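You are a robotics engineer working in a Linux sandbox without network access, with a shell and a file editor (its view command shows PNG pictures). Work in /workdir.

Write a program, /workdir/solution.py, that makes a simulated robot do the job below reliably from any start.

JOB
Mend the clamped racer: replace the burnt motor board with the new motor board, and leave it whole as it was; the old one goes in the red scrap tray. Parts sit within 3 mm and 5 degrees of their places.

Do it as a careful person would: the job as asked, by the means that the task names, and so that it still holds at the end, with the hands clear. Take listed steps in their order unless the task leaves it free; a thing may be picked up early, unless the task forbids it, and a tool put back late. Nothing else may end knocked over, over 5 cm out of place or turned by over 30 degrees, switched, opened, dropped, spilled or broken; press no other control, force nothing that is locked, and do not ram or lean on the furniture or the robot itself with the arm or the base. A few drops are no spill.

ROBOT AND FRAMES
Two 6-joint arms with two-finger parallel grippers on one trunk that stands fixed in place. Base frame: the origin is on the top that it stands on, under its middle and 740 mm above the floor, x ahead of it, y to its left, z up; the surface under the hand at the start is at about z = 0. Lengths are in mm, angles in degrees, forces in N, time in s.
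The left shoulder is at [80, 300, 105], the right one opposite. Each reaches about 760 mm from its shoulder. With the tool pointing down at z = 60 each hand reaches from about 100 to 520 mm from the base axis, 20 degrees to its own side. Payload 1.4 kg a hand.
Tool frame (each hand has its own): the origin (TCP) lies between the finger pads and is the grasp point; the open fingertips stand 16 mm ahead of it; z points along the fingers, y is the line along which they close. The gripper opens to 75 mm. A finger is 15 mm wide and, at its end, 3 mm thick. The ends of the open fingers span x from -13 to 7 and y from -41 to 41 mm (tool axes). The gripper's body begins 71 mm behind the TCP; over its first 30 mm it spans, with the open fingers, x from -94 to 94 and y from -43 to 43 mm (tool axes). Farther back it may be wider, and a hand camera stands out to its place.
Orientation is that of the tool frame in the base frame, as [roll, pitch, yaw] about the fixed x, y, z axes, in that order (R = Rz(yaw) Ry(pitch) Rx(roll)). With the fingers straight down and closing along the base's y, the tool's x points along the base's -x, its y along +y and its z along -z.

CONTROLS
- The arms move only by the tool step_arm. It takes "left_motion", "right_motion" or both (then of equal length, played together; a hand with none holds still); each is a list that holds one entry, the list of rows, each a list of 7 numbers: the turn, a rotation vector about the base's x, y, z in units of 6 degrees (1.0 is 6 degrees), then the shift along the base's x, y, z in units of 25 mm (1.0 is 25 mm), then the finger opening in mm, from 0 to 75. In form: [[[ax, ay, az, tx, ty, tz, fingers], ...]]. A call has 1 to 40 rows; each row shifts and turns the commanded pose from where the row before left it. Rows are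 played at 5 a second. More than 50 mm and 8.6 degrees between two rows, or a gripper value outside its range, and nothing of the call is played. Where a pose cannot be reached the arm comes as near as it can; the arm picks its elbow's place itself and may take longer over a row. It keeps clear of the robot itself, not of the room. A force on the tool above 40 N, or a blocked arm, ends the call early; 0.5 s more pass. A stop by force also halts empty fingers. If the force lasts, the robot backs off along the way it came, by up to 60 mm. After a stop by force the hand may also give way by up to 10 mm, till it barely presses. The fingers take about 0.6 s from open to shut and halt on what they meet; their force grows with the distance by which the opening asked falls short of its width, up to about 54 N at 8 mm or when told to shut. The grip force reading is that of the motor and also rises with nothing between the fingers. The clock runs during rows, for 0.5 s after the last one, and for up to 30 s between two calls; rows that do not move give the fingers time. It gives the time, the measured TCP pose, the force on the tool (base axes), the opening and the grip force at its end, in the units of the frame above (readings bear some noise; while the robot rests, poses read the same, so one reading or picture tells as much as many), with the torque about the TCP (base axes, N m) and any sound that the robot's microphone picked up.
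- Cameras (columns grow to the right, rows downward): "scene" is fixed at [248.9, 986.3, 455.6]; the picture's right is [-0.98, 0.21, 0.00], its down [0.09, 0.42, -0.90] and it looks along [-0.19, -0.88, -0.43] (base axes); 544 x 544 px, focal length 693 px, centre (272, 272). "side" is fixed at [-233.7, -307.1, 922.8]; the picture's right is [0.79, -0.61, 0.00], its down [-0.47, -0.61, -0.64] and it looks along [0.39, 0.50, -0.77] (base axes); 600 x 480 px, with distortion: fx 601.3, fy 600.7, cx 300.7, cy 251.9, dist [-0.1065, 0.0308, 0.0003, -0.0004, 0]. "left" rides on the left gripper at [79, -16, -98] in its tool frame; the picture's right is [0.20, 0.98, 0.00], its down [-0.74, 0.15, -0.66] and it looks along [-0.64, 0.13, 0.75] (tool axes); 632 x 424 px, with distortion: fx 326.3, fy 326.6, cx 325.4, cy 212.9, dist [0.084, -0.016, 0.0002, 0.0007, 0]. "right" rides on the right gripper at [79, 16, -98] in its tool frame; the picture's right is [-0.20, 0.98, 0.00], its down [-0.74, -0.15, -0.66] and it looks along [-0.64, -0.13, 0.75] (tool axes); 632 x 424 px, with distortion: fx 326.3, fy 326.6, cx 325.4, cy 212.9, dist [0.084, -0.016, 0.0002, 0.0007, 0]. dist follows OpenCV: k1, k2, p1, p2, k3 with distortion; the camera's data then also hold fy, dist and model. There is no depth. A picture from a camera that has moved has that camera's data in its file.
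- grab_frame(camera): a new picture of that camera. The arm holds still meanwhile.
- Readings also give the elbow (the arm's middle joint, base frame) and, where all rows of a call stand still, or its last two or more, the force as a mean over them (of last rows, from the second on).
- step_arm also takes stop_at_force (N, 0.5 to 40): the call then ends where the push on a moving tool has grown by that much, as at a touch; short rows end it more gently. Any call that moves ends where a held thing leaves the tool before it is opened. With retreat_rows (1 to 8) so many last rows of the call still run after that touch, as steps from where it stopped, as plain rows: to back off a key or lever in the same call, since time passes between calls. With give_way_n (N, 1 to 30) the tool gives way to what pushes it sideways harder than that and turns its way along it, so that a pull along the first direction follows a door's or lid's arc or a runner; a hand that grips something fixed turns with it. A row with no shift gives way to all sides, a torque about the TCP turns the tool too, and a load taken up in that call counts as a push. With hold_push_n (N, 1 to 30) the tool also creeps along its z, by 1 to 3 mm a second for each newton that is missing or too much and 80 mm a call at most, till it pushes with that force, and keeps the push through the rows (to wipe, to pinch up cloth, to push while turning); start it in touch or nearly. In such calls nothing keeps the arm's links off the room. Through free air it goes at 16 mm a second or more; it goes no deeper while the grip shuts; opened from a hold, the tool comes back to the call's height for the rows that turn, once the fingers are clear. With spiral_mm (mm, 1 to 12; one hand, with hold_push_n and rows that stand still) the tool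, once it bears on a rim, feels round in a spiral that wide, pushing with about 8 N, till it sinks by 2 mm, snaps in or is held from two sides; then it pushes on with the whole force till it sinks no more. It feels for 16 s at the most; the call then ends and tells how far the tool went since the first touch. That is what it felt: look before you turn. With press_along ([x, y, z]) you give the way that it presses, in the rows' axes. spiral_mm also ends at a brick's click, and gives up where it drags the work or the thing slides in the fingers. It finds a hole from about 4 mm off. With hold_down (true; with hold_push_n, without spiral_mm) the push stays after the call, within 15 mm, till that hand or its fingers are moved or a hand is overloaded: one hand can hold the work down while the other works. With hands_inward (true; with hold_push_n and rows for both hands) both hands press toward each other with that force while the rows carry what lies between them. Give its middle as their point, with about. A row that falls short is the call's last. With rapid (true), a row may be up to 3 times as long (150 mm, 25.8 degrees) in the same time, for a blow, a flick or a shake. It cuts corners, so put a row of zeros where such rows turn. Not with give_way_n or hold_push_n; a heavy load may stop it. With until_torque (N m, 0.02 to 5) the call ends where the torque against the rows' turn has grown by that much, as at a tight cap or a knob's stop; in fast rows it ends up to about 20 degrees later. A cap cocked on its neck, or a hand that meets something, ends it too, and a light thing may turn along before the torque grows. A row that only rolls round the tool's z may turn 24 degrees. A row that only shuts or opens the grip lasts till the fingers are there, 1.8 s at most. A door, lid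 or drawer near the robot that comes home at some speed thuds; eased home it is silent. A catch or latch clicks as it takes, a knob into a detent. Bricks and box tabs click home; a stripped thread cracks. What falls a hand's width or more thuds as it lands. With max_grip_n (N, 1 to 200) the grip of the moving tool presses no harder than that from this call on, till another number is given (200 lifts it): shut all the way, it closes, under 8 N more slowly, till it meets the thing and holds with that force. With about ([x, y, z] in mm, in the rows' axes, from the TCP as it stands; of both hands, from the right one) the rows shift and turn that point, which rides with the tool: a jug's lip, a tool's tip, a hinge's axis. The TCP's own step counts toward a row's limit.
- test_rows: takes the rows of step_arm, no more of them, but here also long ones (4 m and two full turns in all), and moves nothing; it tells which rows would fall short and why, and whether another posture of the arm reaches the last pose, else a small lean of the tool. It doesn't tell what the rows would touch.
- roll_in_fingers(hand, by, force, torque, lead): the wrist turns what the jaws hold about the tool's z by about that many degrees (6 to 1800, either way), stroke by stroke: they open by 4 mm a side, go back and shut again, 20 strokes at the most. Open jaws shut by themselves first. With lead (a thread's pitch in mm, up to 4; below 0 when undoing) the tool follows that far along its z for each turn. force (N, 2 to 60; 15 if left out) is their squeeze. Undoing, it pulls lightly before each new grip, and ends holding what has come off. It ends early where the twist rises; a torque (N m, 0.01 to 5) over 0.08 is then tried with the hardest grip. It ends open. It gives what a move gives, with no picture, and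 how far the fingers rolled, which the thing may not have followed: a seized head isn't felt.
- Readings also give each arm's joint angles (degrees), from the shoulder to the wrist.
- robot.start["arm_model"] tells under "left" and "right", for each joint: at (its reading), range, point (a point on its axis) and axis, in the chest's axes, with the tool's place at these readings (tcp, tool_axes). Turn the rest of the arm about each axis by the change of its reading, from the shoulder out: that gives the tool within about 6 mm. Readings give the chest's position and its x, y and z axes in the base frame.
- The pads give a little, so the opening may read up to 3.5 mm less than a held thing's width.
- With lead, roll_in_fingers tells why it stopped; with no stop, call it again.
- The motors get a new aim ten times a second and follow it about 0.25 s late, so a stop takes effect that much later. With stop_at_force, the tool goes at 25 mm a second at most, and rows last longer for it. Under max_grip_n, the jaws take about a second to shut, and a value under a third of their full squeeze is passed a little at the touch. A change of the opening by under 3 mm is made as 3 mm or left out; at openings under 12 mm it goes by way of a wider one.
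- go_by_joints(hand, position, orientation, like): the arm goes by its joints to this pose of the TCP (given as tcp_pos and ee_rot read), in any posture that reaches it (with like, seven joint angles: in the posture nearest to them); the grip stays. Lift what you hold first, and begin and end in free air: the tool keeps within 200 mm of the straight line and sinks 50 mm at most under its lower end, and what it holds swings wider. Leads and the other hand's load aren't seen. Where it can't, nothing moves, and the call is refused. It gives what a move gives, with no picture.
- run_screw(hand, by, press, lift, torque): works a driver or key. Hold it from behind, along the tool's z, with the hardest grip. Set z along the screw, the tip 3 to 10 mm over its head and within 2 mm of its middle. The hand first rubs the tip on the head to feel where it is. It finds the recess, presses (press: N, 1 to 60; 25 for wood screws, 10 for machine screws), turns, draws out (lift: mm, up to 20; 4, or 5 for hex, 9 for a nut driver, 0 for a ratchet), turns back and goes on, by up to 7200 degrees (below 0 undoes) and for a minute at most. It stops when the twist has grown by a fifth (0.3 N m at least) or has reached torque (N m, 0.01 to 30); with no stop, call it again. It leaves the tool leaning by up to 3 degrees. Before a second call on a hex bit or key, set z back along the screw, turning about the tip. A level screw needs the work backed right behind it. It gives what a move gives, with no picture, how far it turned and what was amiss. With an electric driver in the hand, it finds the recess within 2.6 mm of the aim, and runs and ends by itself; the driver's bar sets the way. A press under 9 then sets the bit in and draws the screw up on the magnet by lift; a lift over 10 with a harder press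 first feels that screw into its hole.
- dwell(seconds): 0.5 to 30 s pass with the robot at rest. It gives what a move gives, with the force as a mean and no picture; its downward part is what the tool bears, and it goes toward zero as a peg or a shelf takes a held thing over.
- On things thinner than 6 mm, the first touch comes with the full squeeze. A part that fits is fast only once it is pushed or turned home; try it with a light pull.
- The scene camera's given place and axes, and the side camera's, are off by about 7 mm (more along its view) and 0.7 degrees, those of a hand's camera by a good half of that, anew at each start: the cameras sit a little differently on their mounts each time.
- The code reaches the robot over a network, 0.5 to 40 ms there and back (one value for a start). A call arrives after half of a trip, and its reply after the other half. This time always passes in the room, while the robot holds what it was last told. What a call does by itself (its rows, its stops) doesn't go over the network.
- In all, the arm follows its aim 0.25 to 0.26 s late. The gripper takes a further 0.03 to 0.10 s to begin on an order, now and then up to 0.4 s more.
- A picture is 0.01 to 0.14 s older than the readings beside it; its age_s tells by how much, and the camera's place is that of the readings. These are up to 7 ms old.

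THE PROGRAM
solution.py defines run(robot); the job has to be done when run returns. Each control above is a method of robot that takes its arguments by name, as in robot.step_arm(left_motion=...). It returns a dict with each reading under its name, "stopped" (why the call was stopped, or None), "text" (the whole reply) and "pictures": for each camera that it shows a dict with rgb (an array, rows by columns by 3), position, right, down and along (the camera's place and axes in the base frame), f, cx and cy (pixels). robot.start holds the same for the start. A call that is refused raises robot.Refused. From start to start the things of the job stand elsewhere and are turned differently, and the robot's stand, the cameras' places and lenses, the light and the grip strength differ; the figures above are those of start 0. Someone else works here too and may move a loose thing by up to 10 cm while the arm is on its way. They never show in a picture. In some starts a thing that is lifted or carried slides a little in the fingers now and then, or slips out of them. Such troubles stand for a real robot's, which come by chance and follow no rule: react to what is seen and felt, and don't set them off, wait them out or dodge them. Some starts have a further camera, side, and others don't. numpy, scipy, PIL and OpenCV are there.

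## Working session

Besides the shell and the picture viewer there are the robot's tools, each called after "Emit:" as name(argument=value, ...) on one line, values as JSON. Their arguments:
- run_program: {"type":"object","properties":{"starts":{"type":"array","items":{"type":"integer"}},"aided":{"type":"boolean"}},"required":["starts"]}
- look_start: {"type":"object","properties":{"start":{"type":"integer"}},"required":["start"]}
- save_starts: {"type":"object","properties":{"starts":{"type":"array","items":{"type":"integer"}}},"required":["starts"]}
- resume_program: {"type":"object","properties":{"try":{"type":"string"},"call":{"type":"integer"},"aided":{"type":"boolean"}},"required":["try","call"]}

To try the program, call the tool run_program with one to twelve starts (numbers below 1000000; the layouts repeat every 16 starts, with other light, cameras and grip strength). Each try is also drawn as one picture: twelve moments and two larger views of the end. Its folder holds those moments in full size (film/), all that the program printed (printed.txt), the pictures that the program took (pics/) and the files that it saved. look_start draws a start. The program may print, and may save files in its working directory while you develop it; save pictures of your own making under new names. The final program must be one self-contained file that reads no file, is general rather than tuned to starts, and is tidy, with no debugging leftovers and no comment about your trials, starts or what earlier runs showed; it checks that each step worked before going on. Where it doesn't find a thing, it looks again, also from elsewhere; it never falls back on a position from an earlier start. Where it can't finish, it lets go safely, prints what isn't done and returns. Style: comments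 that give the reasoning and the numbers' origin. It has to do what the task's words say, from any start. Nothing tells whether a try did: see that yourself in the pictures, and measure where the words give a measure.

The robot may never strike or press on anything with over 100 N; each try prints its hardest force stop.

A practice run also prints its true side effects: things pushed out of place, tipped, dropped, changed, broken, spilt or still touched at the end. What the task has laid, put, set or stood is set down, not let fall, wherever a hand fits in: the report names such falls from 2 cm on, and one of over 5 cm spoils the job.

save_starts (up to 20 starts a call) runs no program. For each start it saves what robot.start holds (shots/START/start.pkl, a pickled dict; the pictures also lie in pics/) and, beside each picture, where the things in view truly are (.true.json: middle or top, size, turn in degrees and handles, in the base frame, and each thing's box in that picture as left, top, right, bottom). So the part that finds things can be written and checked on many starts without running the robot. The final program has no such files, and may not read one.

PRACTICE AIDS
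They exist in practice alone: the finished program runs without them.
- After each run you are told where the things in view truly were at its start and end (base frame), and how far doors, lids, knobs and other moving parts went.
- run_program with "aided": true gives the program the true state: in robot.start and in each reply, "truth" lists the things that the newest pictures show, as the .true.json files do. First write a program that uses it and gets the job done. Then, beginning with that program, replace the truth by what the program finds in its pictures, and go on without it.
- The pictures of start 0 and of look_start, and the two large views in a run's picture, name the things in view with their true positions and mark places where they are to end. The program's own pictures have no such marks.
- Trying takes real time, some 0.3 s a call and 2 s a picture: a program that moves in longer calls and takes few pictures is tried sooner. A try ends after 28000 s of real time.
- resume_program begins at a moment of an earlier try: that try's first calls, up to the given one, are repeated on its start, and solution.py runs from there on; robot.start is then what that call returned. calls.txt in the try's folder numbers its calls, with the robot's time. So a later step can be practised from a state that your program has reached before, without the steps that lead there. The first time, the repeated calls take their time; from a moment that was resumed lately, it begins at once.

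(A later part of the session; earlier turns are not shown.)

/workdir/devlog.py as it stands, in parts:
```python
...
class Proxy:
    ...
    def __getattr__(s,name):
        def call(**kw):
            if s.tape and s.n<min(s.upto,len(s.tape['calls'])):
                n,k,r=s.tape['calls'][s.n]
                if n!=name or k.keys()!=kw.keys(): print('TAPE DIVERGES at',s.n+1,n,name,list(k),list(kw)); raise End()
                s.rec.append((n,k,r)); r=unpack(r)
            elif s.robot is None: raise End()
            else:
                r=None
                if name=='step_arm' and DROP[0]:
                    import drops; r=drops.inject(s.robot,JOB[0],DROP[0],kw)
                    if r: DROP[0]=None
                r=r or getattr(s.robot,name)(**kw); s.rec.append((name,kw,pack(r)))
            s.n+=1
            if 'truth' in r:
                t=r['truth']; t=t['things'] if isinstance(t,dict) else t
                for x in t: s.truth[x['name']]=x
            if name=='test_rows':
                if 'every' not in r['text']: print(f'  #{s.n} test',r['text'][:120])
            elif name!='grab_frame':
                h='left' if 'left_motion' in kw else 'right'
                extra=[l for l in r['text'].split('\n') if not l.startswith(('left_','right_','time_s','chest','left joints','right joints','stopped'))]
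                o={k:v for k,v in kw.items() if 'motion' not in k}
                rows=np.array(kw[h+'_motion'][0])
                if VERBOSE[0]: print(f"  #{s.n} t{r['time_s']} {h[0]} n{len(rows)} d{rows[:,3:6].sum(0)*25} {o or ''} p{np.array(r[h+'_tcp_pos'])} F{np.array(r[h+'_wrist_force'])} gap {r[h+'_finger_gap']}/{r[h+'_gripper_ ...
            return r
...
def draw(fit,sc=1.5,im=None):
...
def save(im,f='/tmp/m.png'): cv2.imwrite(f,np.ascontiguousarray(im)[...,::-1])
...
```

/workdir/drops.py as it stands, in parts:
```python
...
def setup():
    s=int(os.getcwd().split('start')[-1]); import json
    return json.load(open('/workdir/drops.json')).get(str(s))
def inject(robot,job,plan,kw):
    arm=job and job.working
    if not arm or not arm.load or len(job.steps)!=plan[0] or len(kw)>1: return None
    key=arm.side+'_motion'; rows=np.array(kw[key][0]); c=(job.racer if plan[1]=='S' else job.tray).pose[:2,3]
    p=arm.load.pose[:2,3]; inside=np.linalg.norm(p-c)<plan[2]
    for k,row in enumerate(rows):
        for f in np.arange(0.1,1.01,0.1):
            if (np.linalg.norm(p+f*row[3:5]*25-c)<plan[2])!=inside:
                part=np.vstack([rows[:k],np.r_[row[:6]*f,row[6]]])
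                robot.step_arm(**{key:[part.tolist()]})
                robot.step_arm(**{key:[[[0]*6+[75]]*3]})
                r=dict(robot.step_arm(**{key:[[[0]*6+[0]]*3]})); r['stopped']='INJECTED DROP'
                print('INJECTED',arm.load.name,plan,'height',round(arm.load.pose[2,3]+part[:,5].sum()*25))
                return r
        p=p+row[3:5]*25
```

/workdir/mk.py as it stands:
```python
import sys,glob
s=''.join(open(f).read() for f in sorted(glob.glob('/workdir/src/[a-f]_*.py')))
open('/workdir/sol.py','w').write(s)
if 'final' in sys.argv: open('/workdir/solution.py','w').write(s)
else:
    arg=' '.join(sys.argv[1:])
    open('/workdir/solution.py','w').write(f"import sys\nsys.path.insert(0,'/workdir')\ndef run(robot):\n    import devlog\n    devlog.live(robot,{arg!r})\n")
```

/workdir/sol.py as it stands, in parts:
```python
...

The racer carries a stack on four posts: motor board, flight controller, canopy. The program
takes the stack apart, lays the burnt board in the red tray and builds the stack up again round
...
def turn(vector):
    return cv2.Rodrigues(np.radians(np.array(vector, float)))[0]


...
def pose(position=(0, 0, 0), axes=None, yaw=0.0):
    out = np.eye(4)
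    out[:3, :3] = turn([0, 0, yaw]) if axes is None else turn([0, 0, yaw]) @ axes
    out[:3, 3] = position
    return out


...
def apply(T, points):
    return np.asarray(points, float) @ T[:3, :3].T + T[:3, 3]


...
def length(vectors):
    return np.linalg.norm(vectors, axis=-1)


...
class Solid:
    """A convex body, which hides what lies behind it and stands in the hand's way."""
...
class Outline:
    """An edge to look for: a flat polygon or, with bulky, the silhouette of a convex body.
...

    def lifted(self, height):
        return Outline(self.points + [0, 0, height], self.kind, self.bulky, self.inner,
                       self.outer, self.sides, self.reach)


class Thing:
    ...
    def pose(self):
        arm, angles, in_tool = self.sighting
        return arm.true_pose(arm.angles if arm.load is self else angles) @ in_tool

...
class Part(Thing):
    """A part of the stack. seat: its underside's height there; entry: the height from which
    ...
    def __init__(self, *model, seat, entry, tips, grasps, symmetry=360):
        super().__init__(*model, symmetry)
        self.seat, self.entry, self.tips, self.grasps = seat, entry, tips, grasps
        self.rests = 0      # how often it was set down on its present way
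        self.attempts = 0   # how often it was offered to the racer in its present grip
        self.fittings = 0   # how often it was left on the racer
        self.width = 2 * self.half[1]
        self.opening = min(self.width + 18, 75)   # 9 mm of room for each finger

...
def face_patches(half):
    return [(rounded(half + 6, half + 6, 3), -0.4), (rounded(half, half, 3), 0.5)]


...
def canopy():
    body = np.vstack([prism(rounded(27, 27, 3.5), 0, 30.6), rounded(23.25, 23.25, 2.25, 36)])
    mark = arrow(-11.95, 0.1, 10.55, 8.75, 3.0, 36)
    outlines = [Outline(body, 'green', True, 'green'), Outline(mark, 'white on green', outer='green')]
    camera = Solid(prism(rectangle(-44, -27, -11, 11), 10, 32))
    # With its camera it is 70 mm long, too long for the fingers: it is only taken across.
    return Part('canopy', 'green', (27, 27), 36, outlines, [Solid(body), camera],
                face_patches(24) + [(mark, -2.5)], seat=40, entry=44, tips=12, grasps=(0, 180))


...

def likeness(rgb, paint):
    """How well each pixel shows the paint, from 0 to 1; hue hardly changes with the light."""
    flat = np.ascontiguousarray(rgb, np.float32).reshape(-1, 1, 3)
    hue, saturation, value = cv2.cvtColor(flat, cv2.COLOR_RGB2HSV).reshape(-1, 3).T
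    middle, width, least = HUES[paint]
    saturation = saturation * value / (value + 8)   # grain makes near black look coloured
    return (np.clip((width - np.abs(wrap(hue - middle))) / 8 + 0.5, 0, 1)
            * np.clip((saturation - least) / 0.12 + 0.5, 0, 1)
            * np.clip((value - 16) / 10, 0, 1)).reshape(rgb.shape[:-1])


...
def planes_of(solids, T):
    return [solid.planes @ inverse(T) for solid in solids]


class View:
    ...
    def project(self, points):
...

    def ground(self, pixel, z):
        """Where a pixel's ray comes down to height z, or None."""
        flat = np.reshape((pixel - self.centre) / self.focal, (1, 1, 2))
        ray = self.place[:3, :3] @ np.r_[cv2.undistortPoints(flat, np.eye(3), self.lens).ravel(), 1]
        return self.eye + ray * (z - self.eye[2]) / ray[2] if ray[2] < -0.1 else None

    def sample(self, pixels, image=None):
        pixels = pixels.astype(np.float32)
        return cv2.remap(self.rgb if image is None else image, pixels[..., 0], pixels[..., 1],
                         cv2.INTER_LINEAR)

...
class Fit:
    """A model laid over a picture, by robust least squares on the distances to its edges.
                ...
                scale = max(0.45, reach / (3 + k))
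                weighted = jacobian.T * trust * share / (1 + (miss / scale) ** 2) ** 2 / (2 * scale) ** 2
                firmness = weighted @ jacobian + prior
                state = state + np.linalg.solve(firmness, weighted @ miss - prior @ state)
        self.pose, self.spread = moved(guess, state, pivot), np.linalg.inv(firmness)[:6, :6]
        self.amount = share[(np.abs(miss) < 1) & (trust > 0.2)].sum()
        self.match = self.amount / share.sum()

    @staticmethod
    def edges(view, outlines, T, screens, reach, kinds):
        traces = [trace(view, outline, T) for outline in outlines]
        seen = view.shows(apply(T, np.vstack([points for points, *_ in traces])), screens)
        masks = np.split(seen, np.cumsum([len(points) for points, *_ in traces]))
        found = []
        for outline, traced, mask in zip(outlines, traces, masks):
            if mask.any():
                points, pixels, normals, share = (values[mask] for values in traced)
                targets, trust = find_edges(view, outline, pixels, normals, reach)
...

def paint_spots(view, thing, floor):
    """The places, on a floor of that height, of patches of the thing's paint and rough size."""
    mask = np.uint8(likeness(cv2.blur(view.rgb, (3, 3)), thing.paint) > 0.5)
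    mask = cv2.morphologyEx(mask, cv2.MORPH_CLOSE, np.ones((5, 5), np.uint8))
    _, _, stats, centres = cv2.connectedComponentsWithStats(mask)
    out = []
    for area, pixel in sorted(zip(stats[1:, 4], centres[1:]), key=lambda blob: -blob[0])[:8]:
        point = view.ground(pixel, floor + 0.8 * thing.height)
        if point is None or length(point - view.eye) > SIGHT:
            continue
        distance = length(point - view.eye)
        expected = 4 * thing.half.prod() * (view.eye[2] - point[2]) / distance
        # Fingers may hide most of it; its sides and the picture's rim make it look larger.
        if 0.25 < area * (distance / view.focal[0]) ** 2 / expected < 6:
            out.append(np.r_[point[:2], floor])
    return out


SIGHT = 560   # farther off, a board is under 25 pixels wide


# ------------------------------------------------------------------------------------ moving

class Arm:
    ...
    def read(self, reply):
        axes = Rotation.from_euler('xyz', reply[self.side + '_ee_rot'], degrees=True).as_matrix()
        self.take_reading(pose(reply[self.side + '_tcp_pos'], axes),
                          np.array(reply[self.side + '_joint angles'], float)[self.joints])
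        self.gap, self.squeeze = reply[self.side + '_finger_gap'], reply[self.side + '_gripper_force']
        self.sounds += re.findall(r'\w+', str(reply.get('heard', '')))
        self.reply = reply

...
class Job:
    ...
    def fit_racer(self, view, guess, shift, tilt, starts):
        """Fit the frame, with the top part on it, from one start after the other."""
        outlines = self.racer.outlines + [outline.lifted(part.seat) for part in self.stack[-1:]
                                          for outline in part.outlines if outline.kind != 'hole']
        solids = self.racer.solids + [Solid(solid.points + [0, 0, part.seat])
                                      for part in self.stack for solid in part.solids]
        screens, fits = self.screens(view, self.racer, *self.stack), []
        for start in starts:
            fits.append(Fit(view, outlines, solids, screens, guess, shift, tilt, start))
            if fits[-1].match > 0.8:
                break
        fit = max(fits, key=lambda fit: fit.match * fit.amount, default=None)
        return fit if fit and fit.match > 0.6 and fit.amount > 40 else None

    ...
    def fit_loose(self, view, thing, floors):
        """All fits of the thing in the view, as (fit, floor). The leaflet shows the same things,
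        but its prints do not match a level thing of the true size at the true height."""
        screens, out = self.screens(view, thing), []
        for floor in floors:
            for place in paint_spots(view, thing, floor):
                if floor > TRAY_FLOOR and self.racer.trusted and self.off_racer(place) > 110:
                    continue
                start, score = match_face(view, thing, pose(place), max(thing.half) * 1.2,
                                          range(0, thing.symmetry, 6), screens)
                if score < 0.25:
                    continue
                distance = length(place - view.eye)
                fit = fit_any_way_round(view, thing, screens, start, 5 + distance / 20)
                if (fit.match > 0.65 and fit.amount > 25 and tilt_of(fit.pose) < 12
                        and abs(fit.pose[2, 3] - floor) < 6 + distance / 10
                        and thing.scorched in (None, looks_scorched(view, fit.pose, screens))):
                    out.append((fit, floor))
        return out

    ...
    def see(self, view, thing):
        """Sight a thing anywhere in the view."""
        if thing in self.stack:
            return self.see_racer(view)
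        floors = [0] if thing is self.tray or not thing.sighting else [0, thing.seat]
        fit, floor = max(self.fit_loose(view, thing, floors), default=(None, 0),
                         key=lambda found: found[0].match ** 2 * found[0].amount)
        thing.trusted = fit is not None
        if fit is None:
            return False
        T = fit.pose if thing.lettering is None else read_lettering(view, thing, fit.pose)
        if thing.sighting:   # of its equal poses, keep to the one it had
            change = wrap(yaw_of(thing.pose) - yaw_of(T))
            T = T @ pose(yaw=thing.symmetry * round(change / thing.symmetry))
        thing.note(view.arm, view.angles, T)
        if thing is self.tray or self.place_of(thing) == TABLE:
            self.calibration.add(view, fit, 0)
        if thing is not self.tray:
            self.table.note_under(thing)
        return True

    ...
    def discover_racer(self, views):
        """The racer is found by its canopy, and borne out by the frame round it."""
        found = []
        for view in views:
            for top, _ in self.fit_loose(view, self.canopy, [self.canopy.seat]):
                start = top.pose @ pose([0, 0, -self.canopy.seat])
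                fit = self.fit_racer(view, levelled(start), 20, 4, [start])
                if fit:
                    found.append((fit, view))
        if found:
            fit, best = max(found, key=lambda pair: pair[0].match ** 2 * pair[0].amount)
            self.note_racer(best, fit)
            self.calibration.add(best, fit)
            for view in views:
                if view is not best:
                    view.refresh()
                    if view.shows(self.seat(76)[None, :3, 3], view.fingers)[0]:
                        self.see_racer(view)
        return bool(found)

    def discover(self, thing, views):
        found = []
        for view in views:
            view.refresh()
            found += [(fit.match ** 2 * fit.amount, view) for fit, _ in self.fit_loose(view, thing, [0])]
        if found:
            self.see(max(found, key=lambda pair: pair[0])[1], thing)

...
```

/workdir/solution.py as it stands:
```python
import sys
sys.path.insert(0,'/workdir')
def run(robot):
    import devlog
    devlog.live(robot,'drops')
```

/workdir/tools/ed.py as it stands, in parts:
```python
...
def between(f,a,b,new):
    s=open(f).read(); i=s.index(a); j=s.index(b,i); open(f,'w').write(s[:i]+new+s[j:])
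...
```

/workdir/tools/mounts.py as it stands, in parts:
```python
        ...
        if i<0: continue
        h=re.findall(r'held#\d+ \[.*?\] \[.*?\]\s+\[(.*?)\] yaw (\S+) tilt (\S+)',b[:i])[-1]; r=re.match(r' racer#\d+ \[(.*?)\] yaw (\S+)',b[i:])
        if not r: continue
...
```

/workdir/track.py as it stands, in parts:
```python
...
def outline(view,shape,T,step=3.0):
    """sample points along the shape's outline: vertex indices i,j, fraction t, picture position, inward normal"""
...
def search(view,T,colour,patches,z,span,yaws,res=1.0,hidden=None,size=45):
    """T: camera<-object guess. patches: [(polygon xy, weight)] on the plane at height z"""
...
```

View /tmp/m.png

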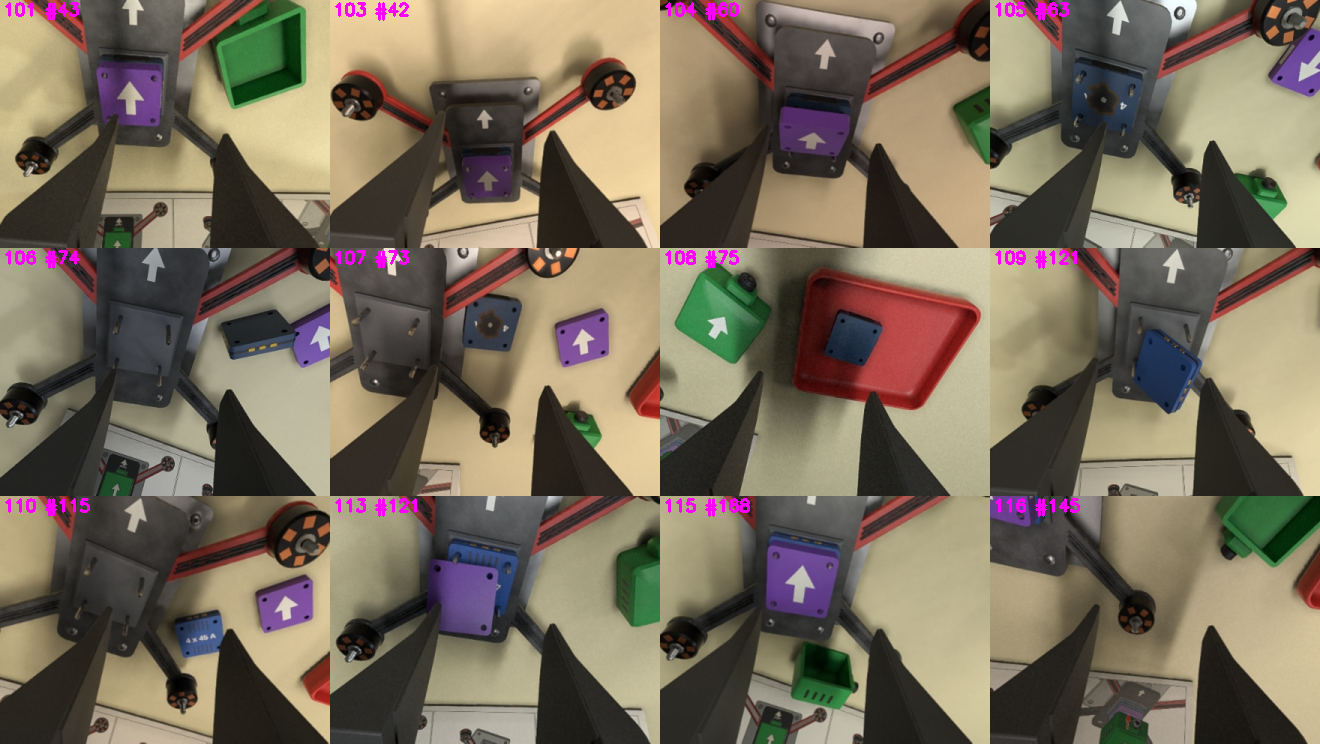

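```bash
cd /workdir; cp -r src src_v1; python - <<'E'
from tools.ed import *
between(C,'    def ground(self, pixel, z):','    def sample(','''    def ray(self, pixel):
        flat = np.reshape((pixel - self.centre) / self.focal, (1, 1, 2))
        return self.place[:3, :3] @ np.r_[cv2.undistortPoints(flat, np.eye(3), self.lens).ravel(), 1]

    def ground(self, pixel, z):
        """Where a pixel's ray comes down to height z, if that is within sight."""
        ray = self.ray(pixel)
        reach = (z - self.eye[2]) / min(ray[2], -1e-6)
        return self.eye + ray * reach if reach * length(ray) < SIGHT else None

''')
s=open(C).read(); i=s.index('def paint_spots(')
open(C,'w').write(s[:i]+'''def paint_patches(view, thing, floor):
    """Patches of the thing's paint and rough size: their pixels, and their place on that floor."""
    mask = np.uint8(likeness(cv2.blur(view.rgb, (3, 3)), thing.paint) > 0.5)
    mask = cv2.morphologyEx(mask, cv2.MORPH_CLOSE, np.ones((5, 5), np.uint8))
    _, labels, stats, centres = cv2.connectedComponentsWithStats(mask)
    for label in 1 + np.argsort(-stats[1:, 4])[:8]:
        point = view.ground(centres[label], floor + 0.8 * thing.height)
        if point is not None:
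            distance = length(point - view.eye)
            expected = 4 * thing.half.prod() * (view.eye[2] - point[2]) / distance
            # Fingers may hide most of it; its sides and the picture's rim make it look larger.
            if 0.25 < stats[label, 4] * (distance / view.focal[0]) ** 2 / expected < 6:
                yield np.argwhere(labels == label)[:, ::-1], np.r_[point[:2], floor]


def convex_shape(pixels):
    """The convex hull round its centroid and scaled to unit area; that centroid and scale."""
    hull = cv2.convexHull(np.float32(pixels))[:, 0]
    moments = cv2.moments(hull)
    area = max(moments['m00'], 1)
    centroid = np.array([moments['m10'], moments['m01']]) / area
    return np.float32((hull - centroid) / area ** 0.5), centroid, area ** 0.5


def silhouette_poses(view, part, pixels, distance):
    """Poses, with the top toward the camera, whose silhouette is most like a patch's."""
    shape, centroid, size = convex_shape(pixels)
    ray = view.ray(centroid) / length(view.ray(centroid))
    body, ranked, out = part.solids[0].points - part.middle, [], []
    for R in Rotation.random(2000, random_state=0).as_matrix():   # about 10 degrees apart
        if R[:, 2] @ ray < 0:
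            other, _, other_size = convex_shape(view.project(view.eye + ray * distance + body @ R.T))
            T = pose(view.eye + ray * distance * other_size / size, R) @ pose(-part.middle)
            ranked.append((cv2.intersectConvexConvex(shape, other)[0], T))
    for _, T in sorted(ranked, key=lambda pair: -pair[0])[:60]:
        if all(T[:3, 2] @ other[:3, 2] < 0.95 for other in out):
            out.append(T)
    return out[:6]


def fit_tumbled(view, part, screens, pixels, distance):
    """Fit a part that may lie any way up: first its bare shape, then each way round, both with
    the marks of its top and with its plain underside toward the camera."""
    def fit(outlines, T, shift):
        return Fit(view, outlines, part.solids, screens, T, shift, shift, pivot=apply(T, part.middle))

    bare = [outline for outline in part.outlines if outline.kind in (part.paint, 'hole')]
    shape = max((fit(bare, T, 15) for T in silhouette_poses(view, part, pixels, distance)),
                key=Fit.merit)
    if shape.match < 0.5:
        return shape
    return max((fit(outlines, shape.pose @ side @ pose(yaw=yaw), 6) for yaw in range(0, 360, 90)
                for outlines, side in ((part.outlines, np.eye(4)), (part.underside, part.flip))),
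               key=Fit.merit)
''')
sub(C,'''    @staticmethod
    def edges(''','''    def merit(self):
        return self.match ** 2 * self.amount

    @staticmethod
    def edges(''')
sub(C,'def likeness(','SIGHT = 560   # farther off, a board is under 25 pixels wide\n\n\ndef likeness(')
sub(F,'for place in paint_spots(view, thing, floor):','for _, place in paint_patches(view, thing, floor):')
sub(F,'key=lambda found: found[0].match ** 2 * found[0].amount)','key=lambda found: found[0].merit())')
sub(F,'key=lambda pair: pair[0].match ** 2 * pair[0].amount)','key=lambda pair: pair[0].merit())')
sub(F,'(fit.match ** 2 * fit.amount, view)','(fit.merit(), view)')
sub(B,'''    def lifted(self, height):
        return Outline(self.points + [0, 0, height], self.kind, self.bulky, self.inner,
                       self.outer, self.sides, self.reach)
''','''    def placed(self, T):
        return Outline(apply(T, self.points), self.kind, self.bulky, self.inner, self.outer,
                       self.sides, self.reach)
''')
sub(F,'outline.lifted(part.seat)','outline.placed(pose([0, 0, part.seat]))')
sub(B,'''        self.width = 2 * self.half[1]
''','''        self.middle = np.array([0, 0, self.height / 2])
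        self.flip = pose(2 * self.middle, turn([180, 0, 0]))   # turns it over on the spot
        self.underside = [outline.placed(self.flip) for outline in self.outlines
                          if outline.kind in (self.paint, 'hole')]
        self.width = 2 * self.half[1]
''')
sub(B,'''    return Part('canopy', 'green', (27, 27), 36, outlines, [Solid(body), camera],
                face_patches(24) + [(mark, -2.5)], seat=40, entry=44, tips=12, grasps=(0, 180))
''','''    part = Part('canopy', 'green', (27, 27), 36, outlines, [Solid(body), camera],
                face_patches(24) + [(mark, -2.5)], seat=40, entry=44, tips=12, grasps=(0, 180))
    part.underside = outlines[:1]
    return part
''')
E
python mk.py; cat > tools/tumble.py <<'E'
from tools.off import *
import sys,time
names={'canopy':'canopy','flight':'controller','burnt':'burnt','new':'new'}
def run(runs,count=3):
  ims=[]
  for r in runs:
    job,view=setup(r); C=job.tape['calls']; L=open(f'/workdir/runs/{r}/log.txt').read()
    part=getattr(job,names[re.search(r'^INJECTED (\w+)',L,re.M).group(1)])
    k=[n for n,(c,kw,x) in enumerate(C) if x.get('stopped')=='INJECTED DROP'][0]
    m=re.findall(r'racer#\d+ \[(.*?)\] yaw (\S+)',L)[-1]; R=pose([*np.array(m[0].split(),float)[:2],0],yaw=float(m[1]))
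    for n in [n+1 for n in range(k,len(C)) if C[n][0]=='grab_frame'][:count]:
        v=view(n); sc=v.fingers+planes_of(job.racer.solids,R); fits=[]; t=time.time()
        for px,place in paint_patches(v,part,0):
            if length(place[:2]-R[:2,3])<260: fits.append(fit_tumbled(v,part,sc,px,length(place-v.eye)))
        if not fits: print(r[-3:],n,'-'); continue
        f=max(fits,key=Fit.merit); P=f.pose
        print(r[-3:],n,apply(P,part.middle),'up',P[2,:3].round(2).tolist(),'low %.0f'%apply(P,part.corners)[:,2].min(),'%.2f/%.0f'%(f.match,f.amount),len(fits),'%.1fs'%(time.time()-t))
        im=devlog.draw(f,1.5); u=(v.project(apply(P,part.middle))*1.5).astype(int).clip(110,[838,526])
        im=im[u[1]-110:u[1]+110,u[0]-110:u[0]+110].copy(); cv2.putText(im,f'{r[-3:]} {n}',(3,15),0,.5,(255,0,255),2); ims.append(im)
  while len(ims)%6: ims.append(ims[0]*0)
  devlog.save(np.vstack([np.hstack(ims[k:k+6]) for k in range(0,len(ims),6)]))
E
python -c "
from tools.tumble import *
run([f'028_start{s}' for s in (101,103,104,106,108,109,113,115,116)])"
```

```text
101 43 [224.1 153.2  14.3] up [-0.01, -0.05, -1.0] low -5 0.92/87 2 0.5s
101 47 [229.2 153.2  11.8] up [0.95, 0.1, -0.31] low -35 0.78/69 1 0.4s
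101 51 [227.2 162.2   3.3] up [-0.14, -0.12, -0.98] low -20 0.70/33 2 0.6s
103 42 -
103 46 [98.5 31.6  8.4] up [0.03, -1.0, -0.04] low -20 0.82/71 2 0.6s
103 51 -
104 60 [250.9  59.9  68.5] up [-0.48, 0.0, 0.88] low 54 0.98/142 1 0.5s
104 63 [252.2  60.   68.3] up [-0.48, 0.0, 0.88] low 54 0.99/120 1 0.5s
104 65 [251.9  59.9  68.4] up [-0.48, -0.0, 0.88] low 54 0.98/118 1 0.5s
106 74 [269.  258.9   5.4] up [-0.06, -0.83, -0.56] low -16 0.72/53 1 0.4s
106 77 [286.3 256.  -33.6] up [0.83, -0.27, -0.49] low -58 0.68/40 1 0.4s
106 79 -
108 75 -
108 79 -
108 83 -
109 121 [284.7  64.7  63.5] up [0.73, 0.01, -0.68] low 45 0.94/107 1 0.6s
109 124 [280.9  67.   69.3] up [0.01, 0.73, -0.68] low 50 0.83/75 1 0.5s
109 126 [284.7  64.3  63.3] up [-0.01, -0.74, -0.67] low 44 0.86/85 1 0.6s
113 121 [204.3  48.   67.9] up [0.0, 0.5, -0.87] low 54 1.00/123 1 0.5s
113 124 [203.9  49.2  68.8] up [-0.01, -0.48, -0.88] low 55 1.00/104 1 0.5s
113 126 [205.1  47.6  68.3] up [-0.48, 0.03, -0.88] low 54 0.99/99 1 0.5s
115 168 [310.9  91.3  26.5] up [-0.0, 1.0, 0.06] low -2 0.94/74 2 0.6s
115 172 [316.4 107.1  25.8] up [-0.73, -0.66, 0.15] low -13 0.58/39 1 0.3s
115 176 [316.7  92.7  22.8] up [0.01, 1.0, 0.02] low -5 0.89/56 1 0.3s
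116 145 [218.4 247.8 -22.8] up [0.54, -0.67, 0.51] low -63 0.45/39 1 0.2s
116 149 [239.1 220.8 -86.8] up [-0.75, 0.66, 0.05] low -124 0.56/23 1 0.3s
116 152 [200.3 224.2  17. ] up [0.06, -0.04, -1.0] low -3 0.92/117 1 0.4s
```

View /tmp/m.png

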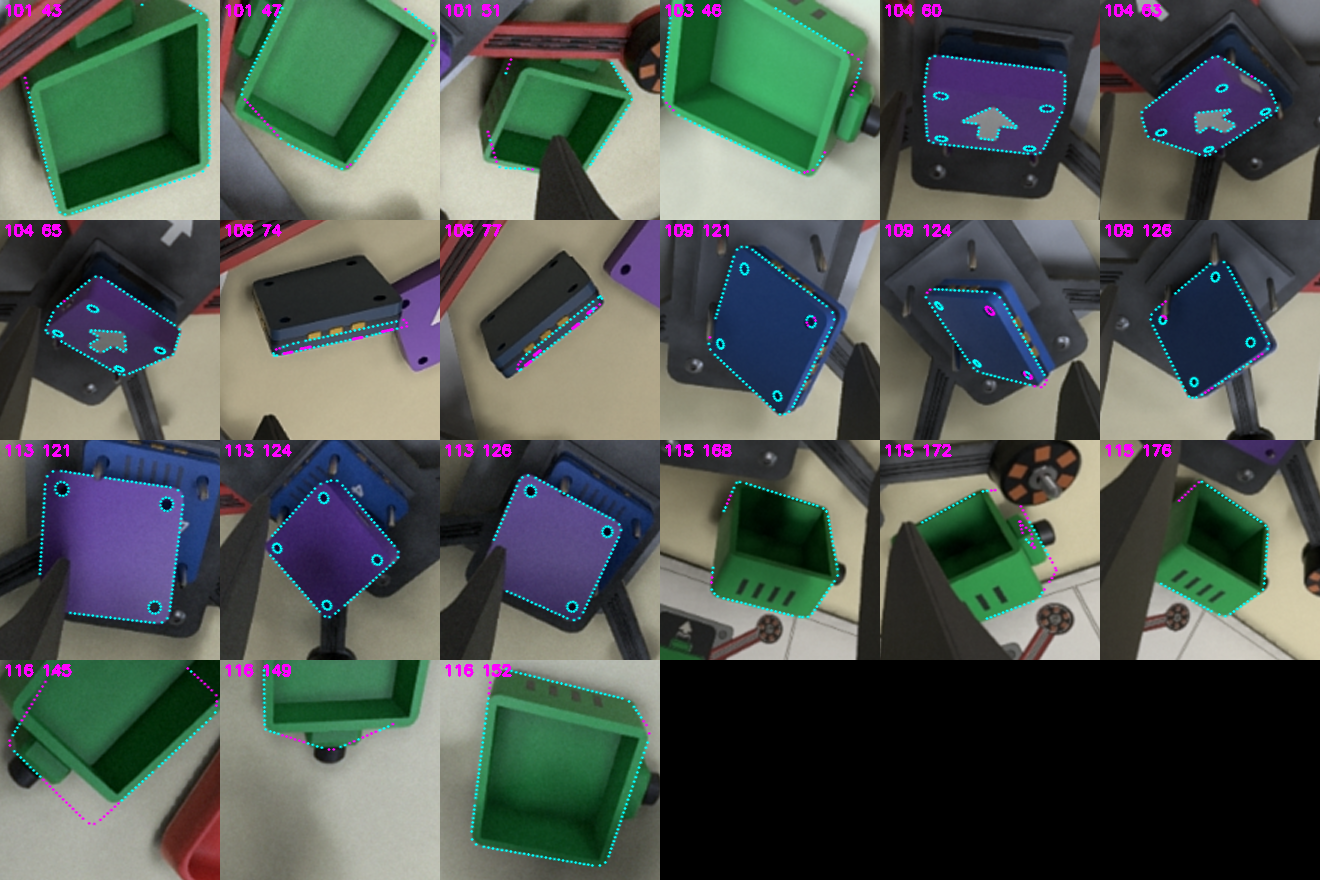

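```bash
cd /workdir; ls; ls src src_v1 tools; wc -l src/*.py src_v1/*.py; cat mk.py; df -h /workdir | tail -1; free -g
```

```text
P.pkl
__pycache__
dev.py
devlog.py
drops.json
drops.py
exp.py
kin.py
mk.py
models.py
pics
runs
shots
sol.py
solution.py
src
src_v1
start0
tools
track.py
vis0.py
src:
a_geometry.py
b_models.py
c_vision.py
d_arm.py
e_table.py
f_job.py

src_v1:
a_geometry.py
b_models.py
c_vision.py
d_arm.py
e_table.py
f_job.py

tools:
armerr.py
ba.py
baf.py
brief.sh
clean.sh
col.py
col2.py
cover.py
cover2.py
ed.py
fing.py
leaf.py
lean.py
map.py
mont.py
mounts.py
off.py
pics.py
t1.py
t2.py
t3.py
tint.py
tint2.py
tumble.py
   141 src/a_geometry.py
   236 src/b_models.py
   294 src/c_vision.py
   247 src/d_arm.py
   116 src/e_table.py
   642 src/f_job.py
   141 src_v1/a_geometry.py
   230 src_v1/b_models.py
   251 src_v1/c_vision.py
   247 src_v1/d_arm.py
   116 src_v1/e_table.py
   642 src_v1/f_job.py
  3303 total
import sys,glob
s=''.join(open(f).read() for f in sorted(glob.glob('/workdir/src/[a-f]_*.py')))
open('/workdir/sol.py','w').write(s)
if 'final' in sys.argv: open('/workdir/solution.py','w').write(s)
else:
    arg=' '.join(sys.argv[1:])
    open('/workdir/solution.py','w').write(f"import sys\nsys.path.insert(0,'/workdir')\ndef run(robot):\n    import devlog\n    devlog.live(robot,{arg!r})\n")
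/dev/vda        252G  3.8G   78G   5% /
               total        used        free      shared  buff/cache   available
Mem:               3           0           3           0           0           3
Swap:              0           0           0
```

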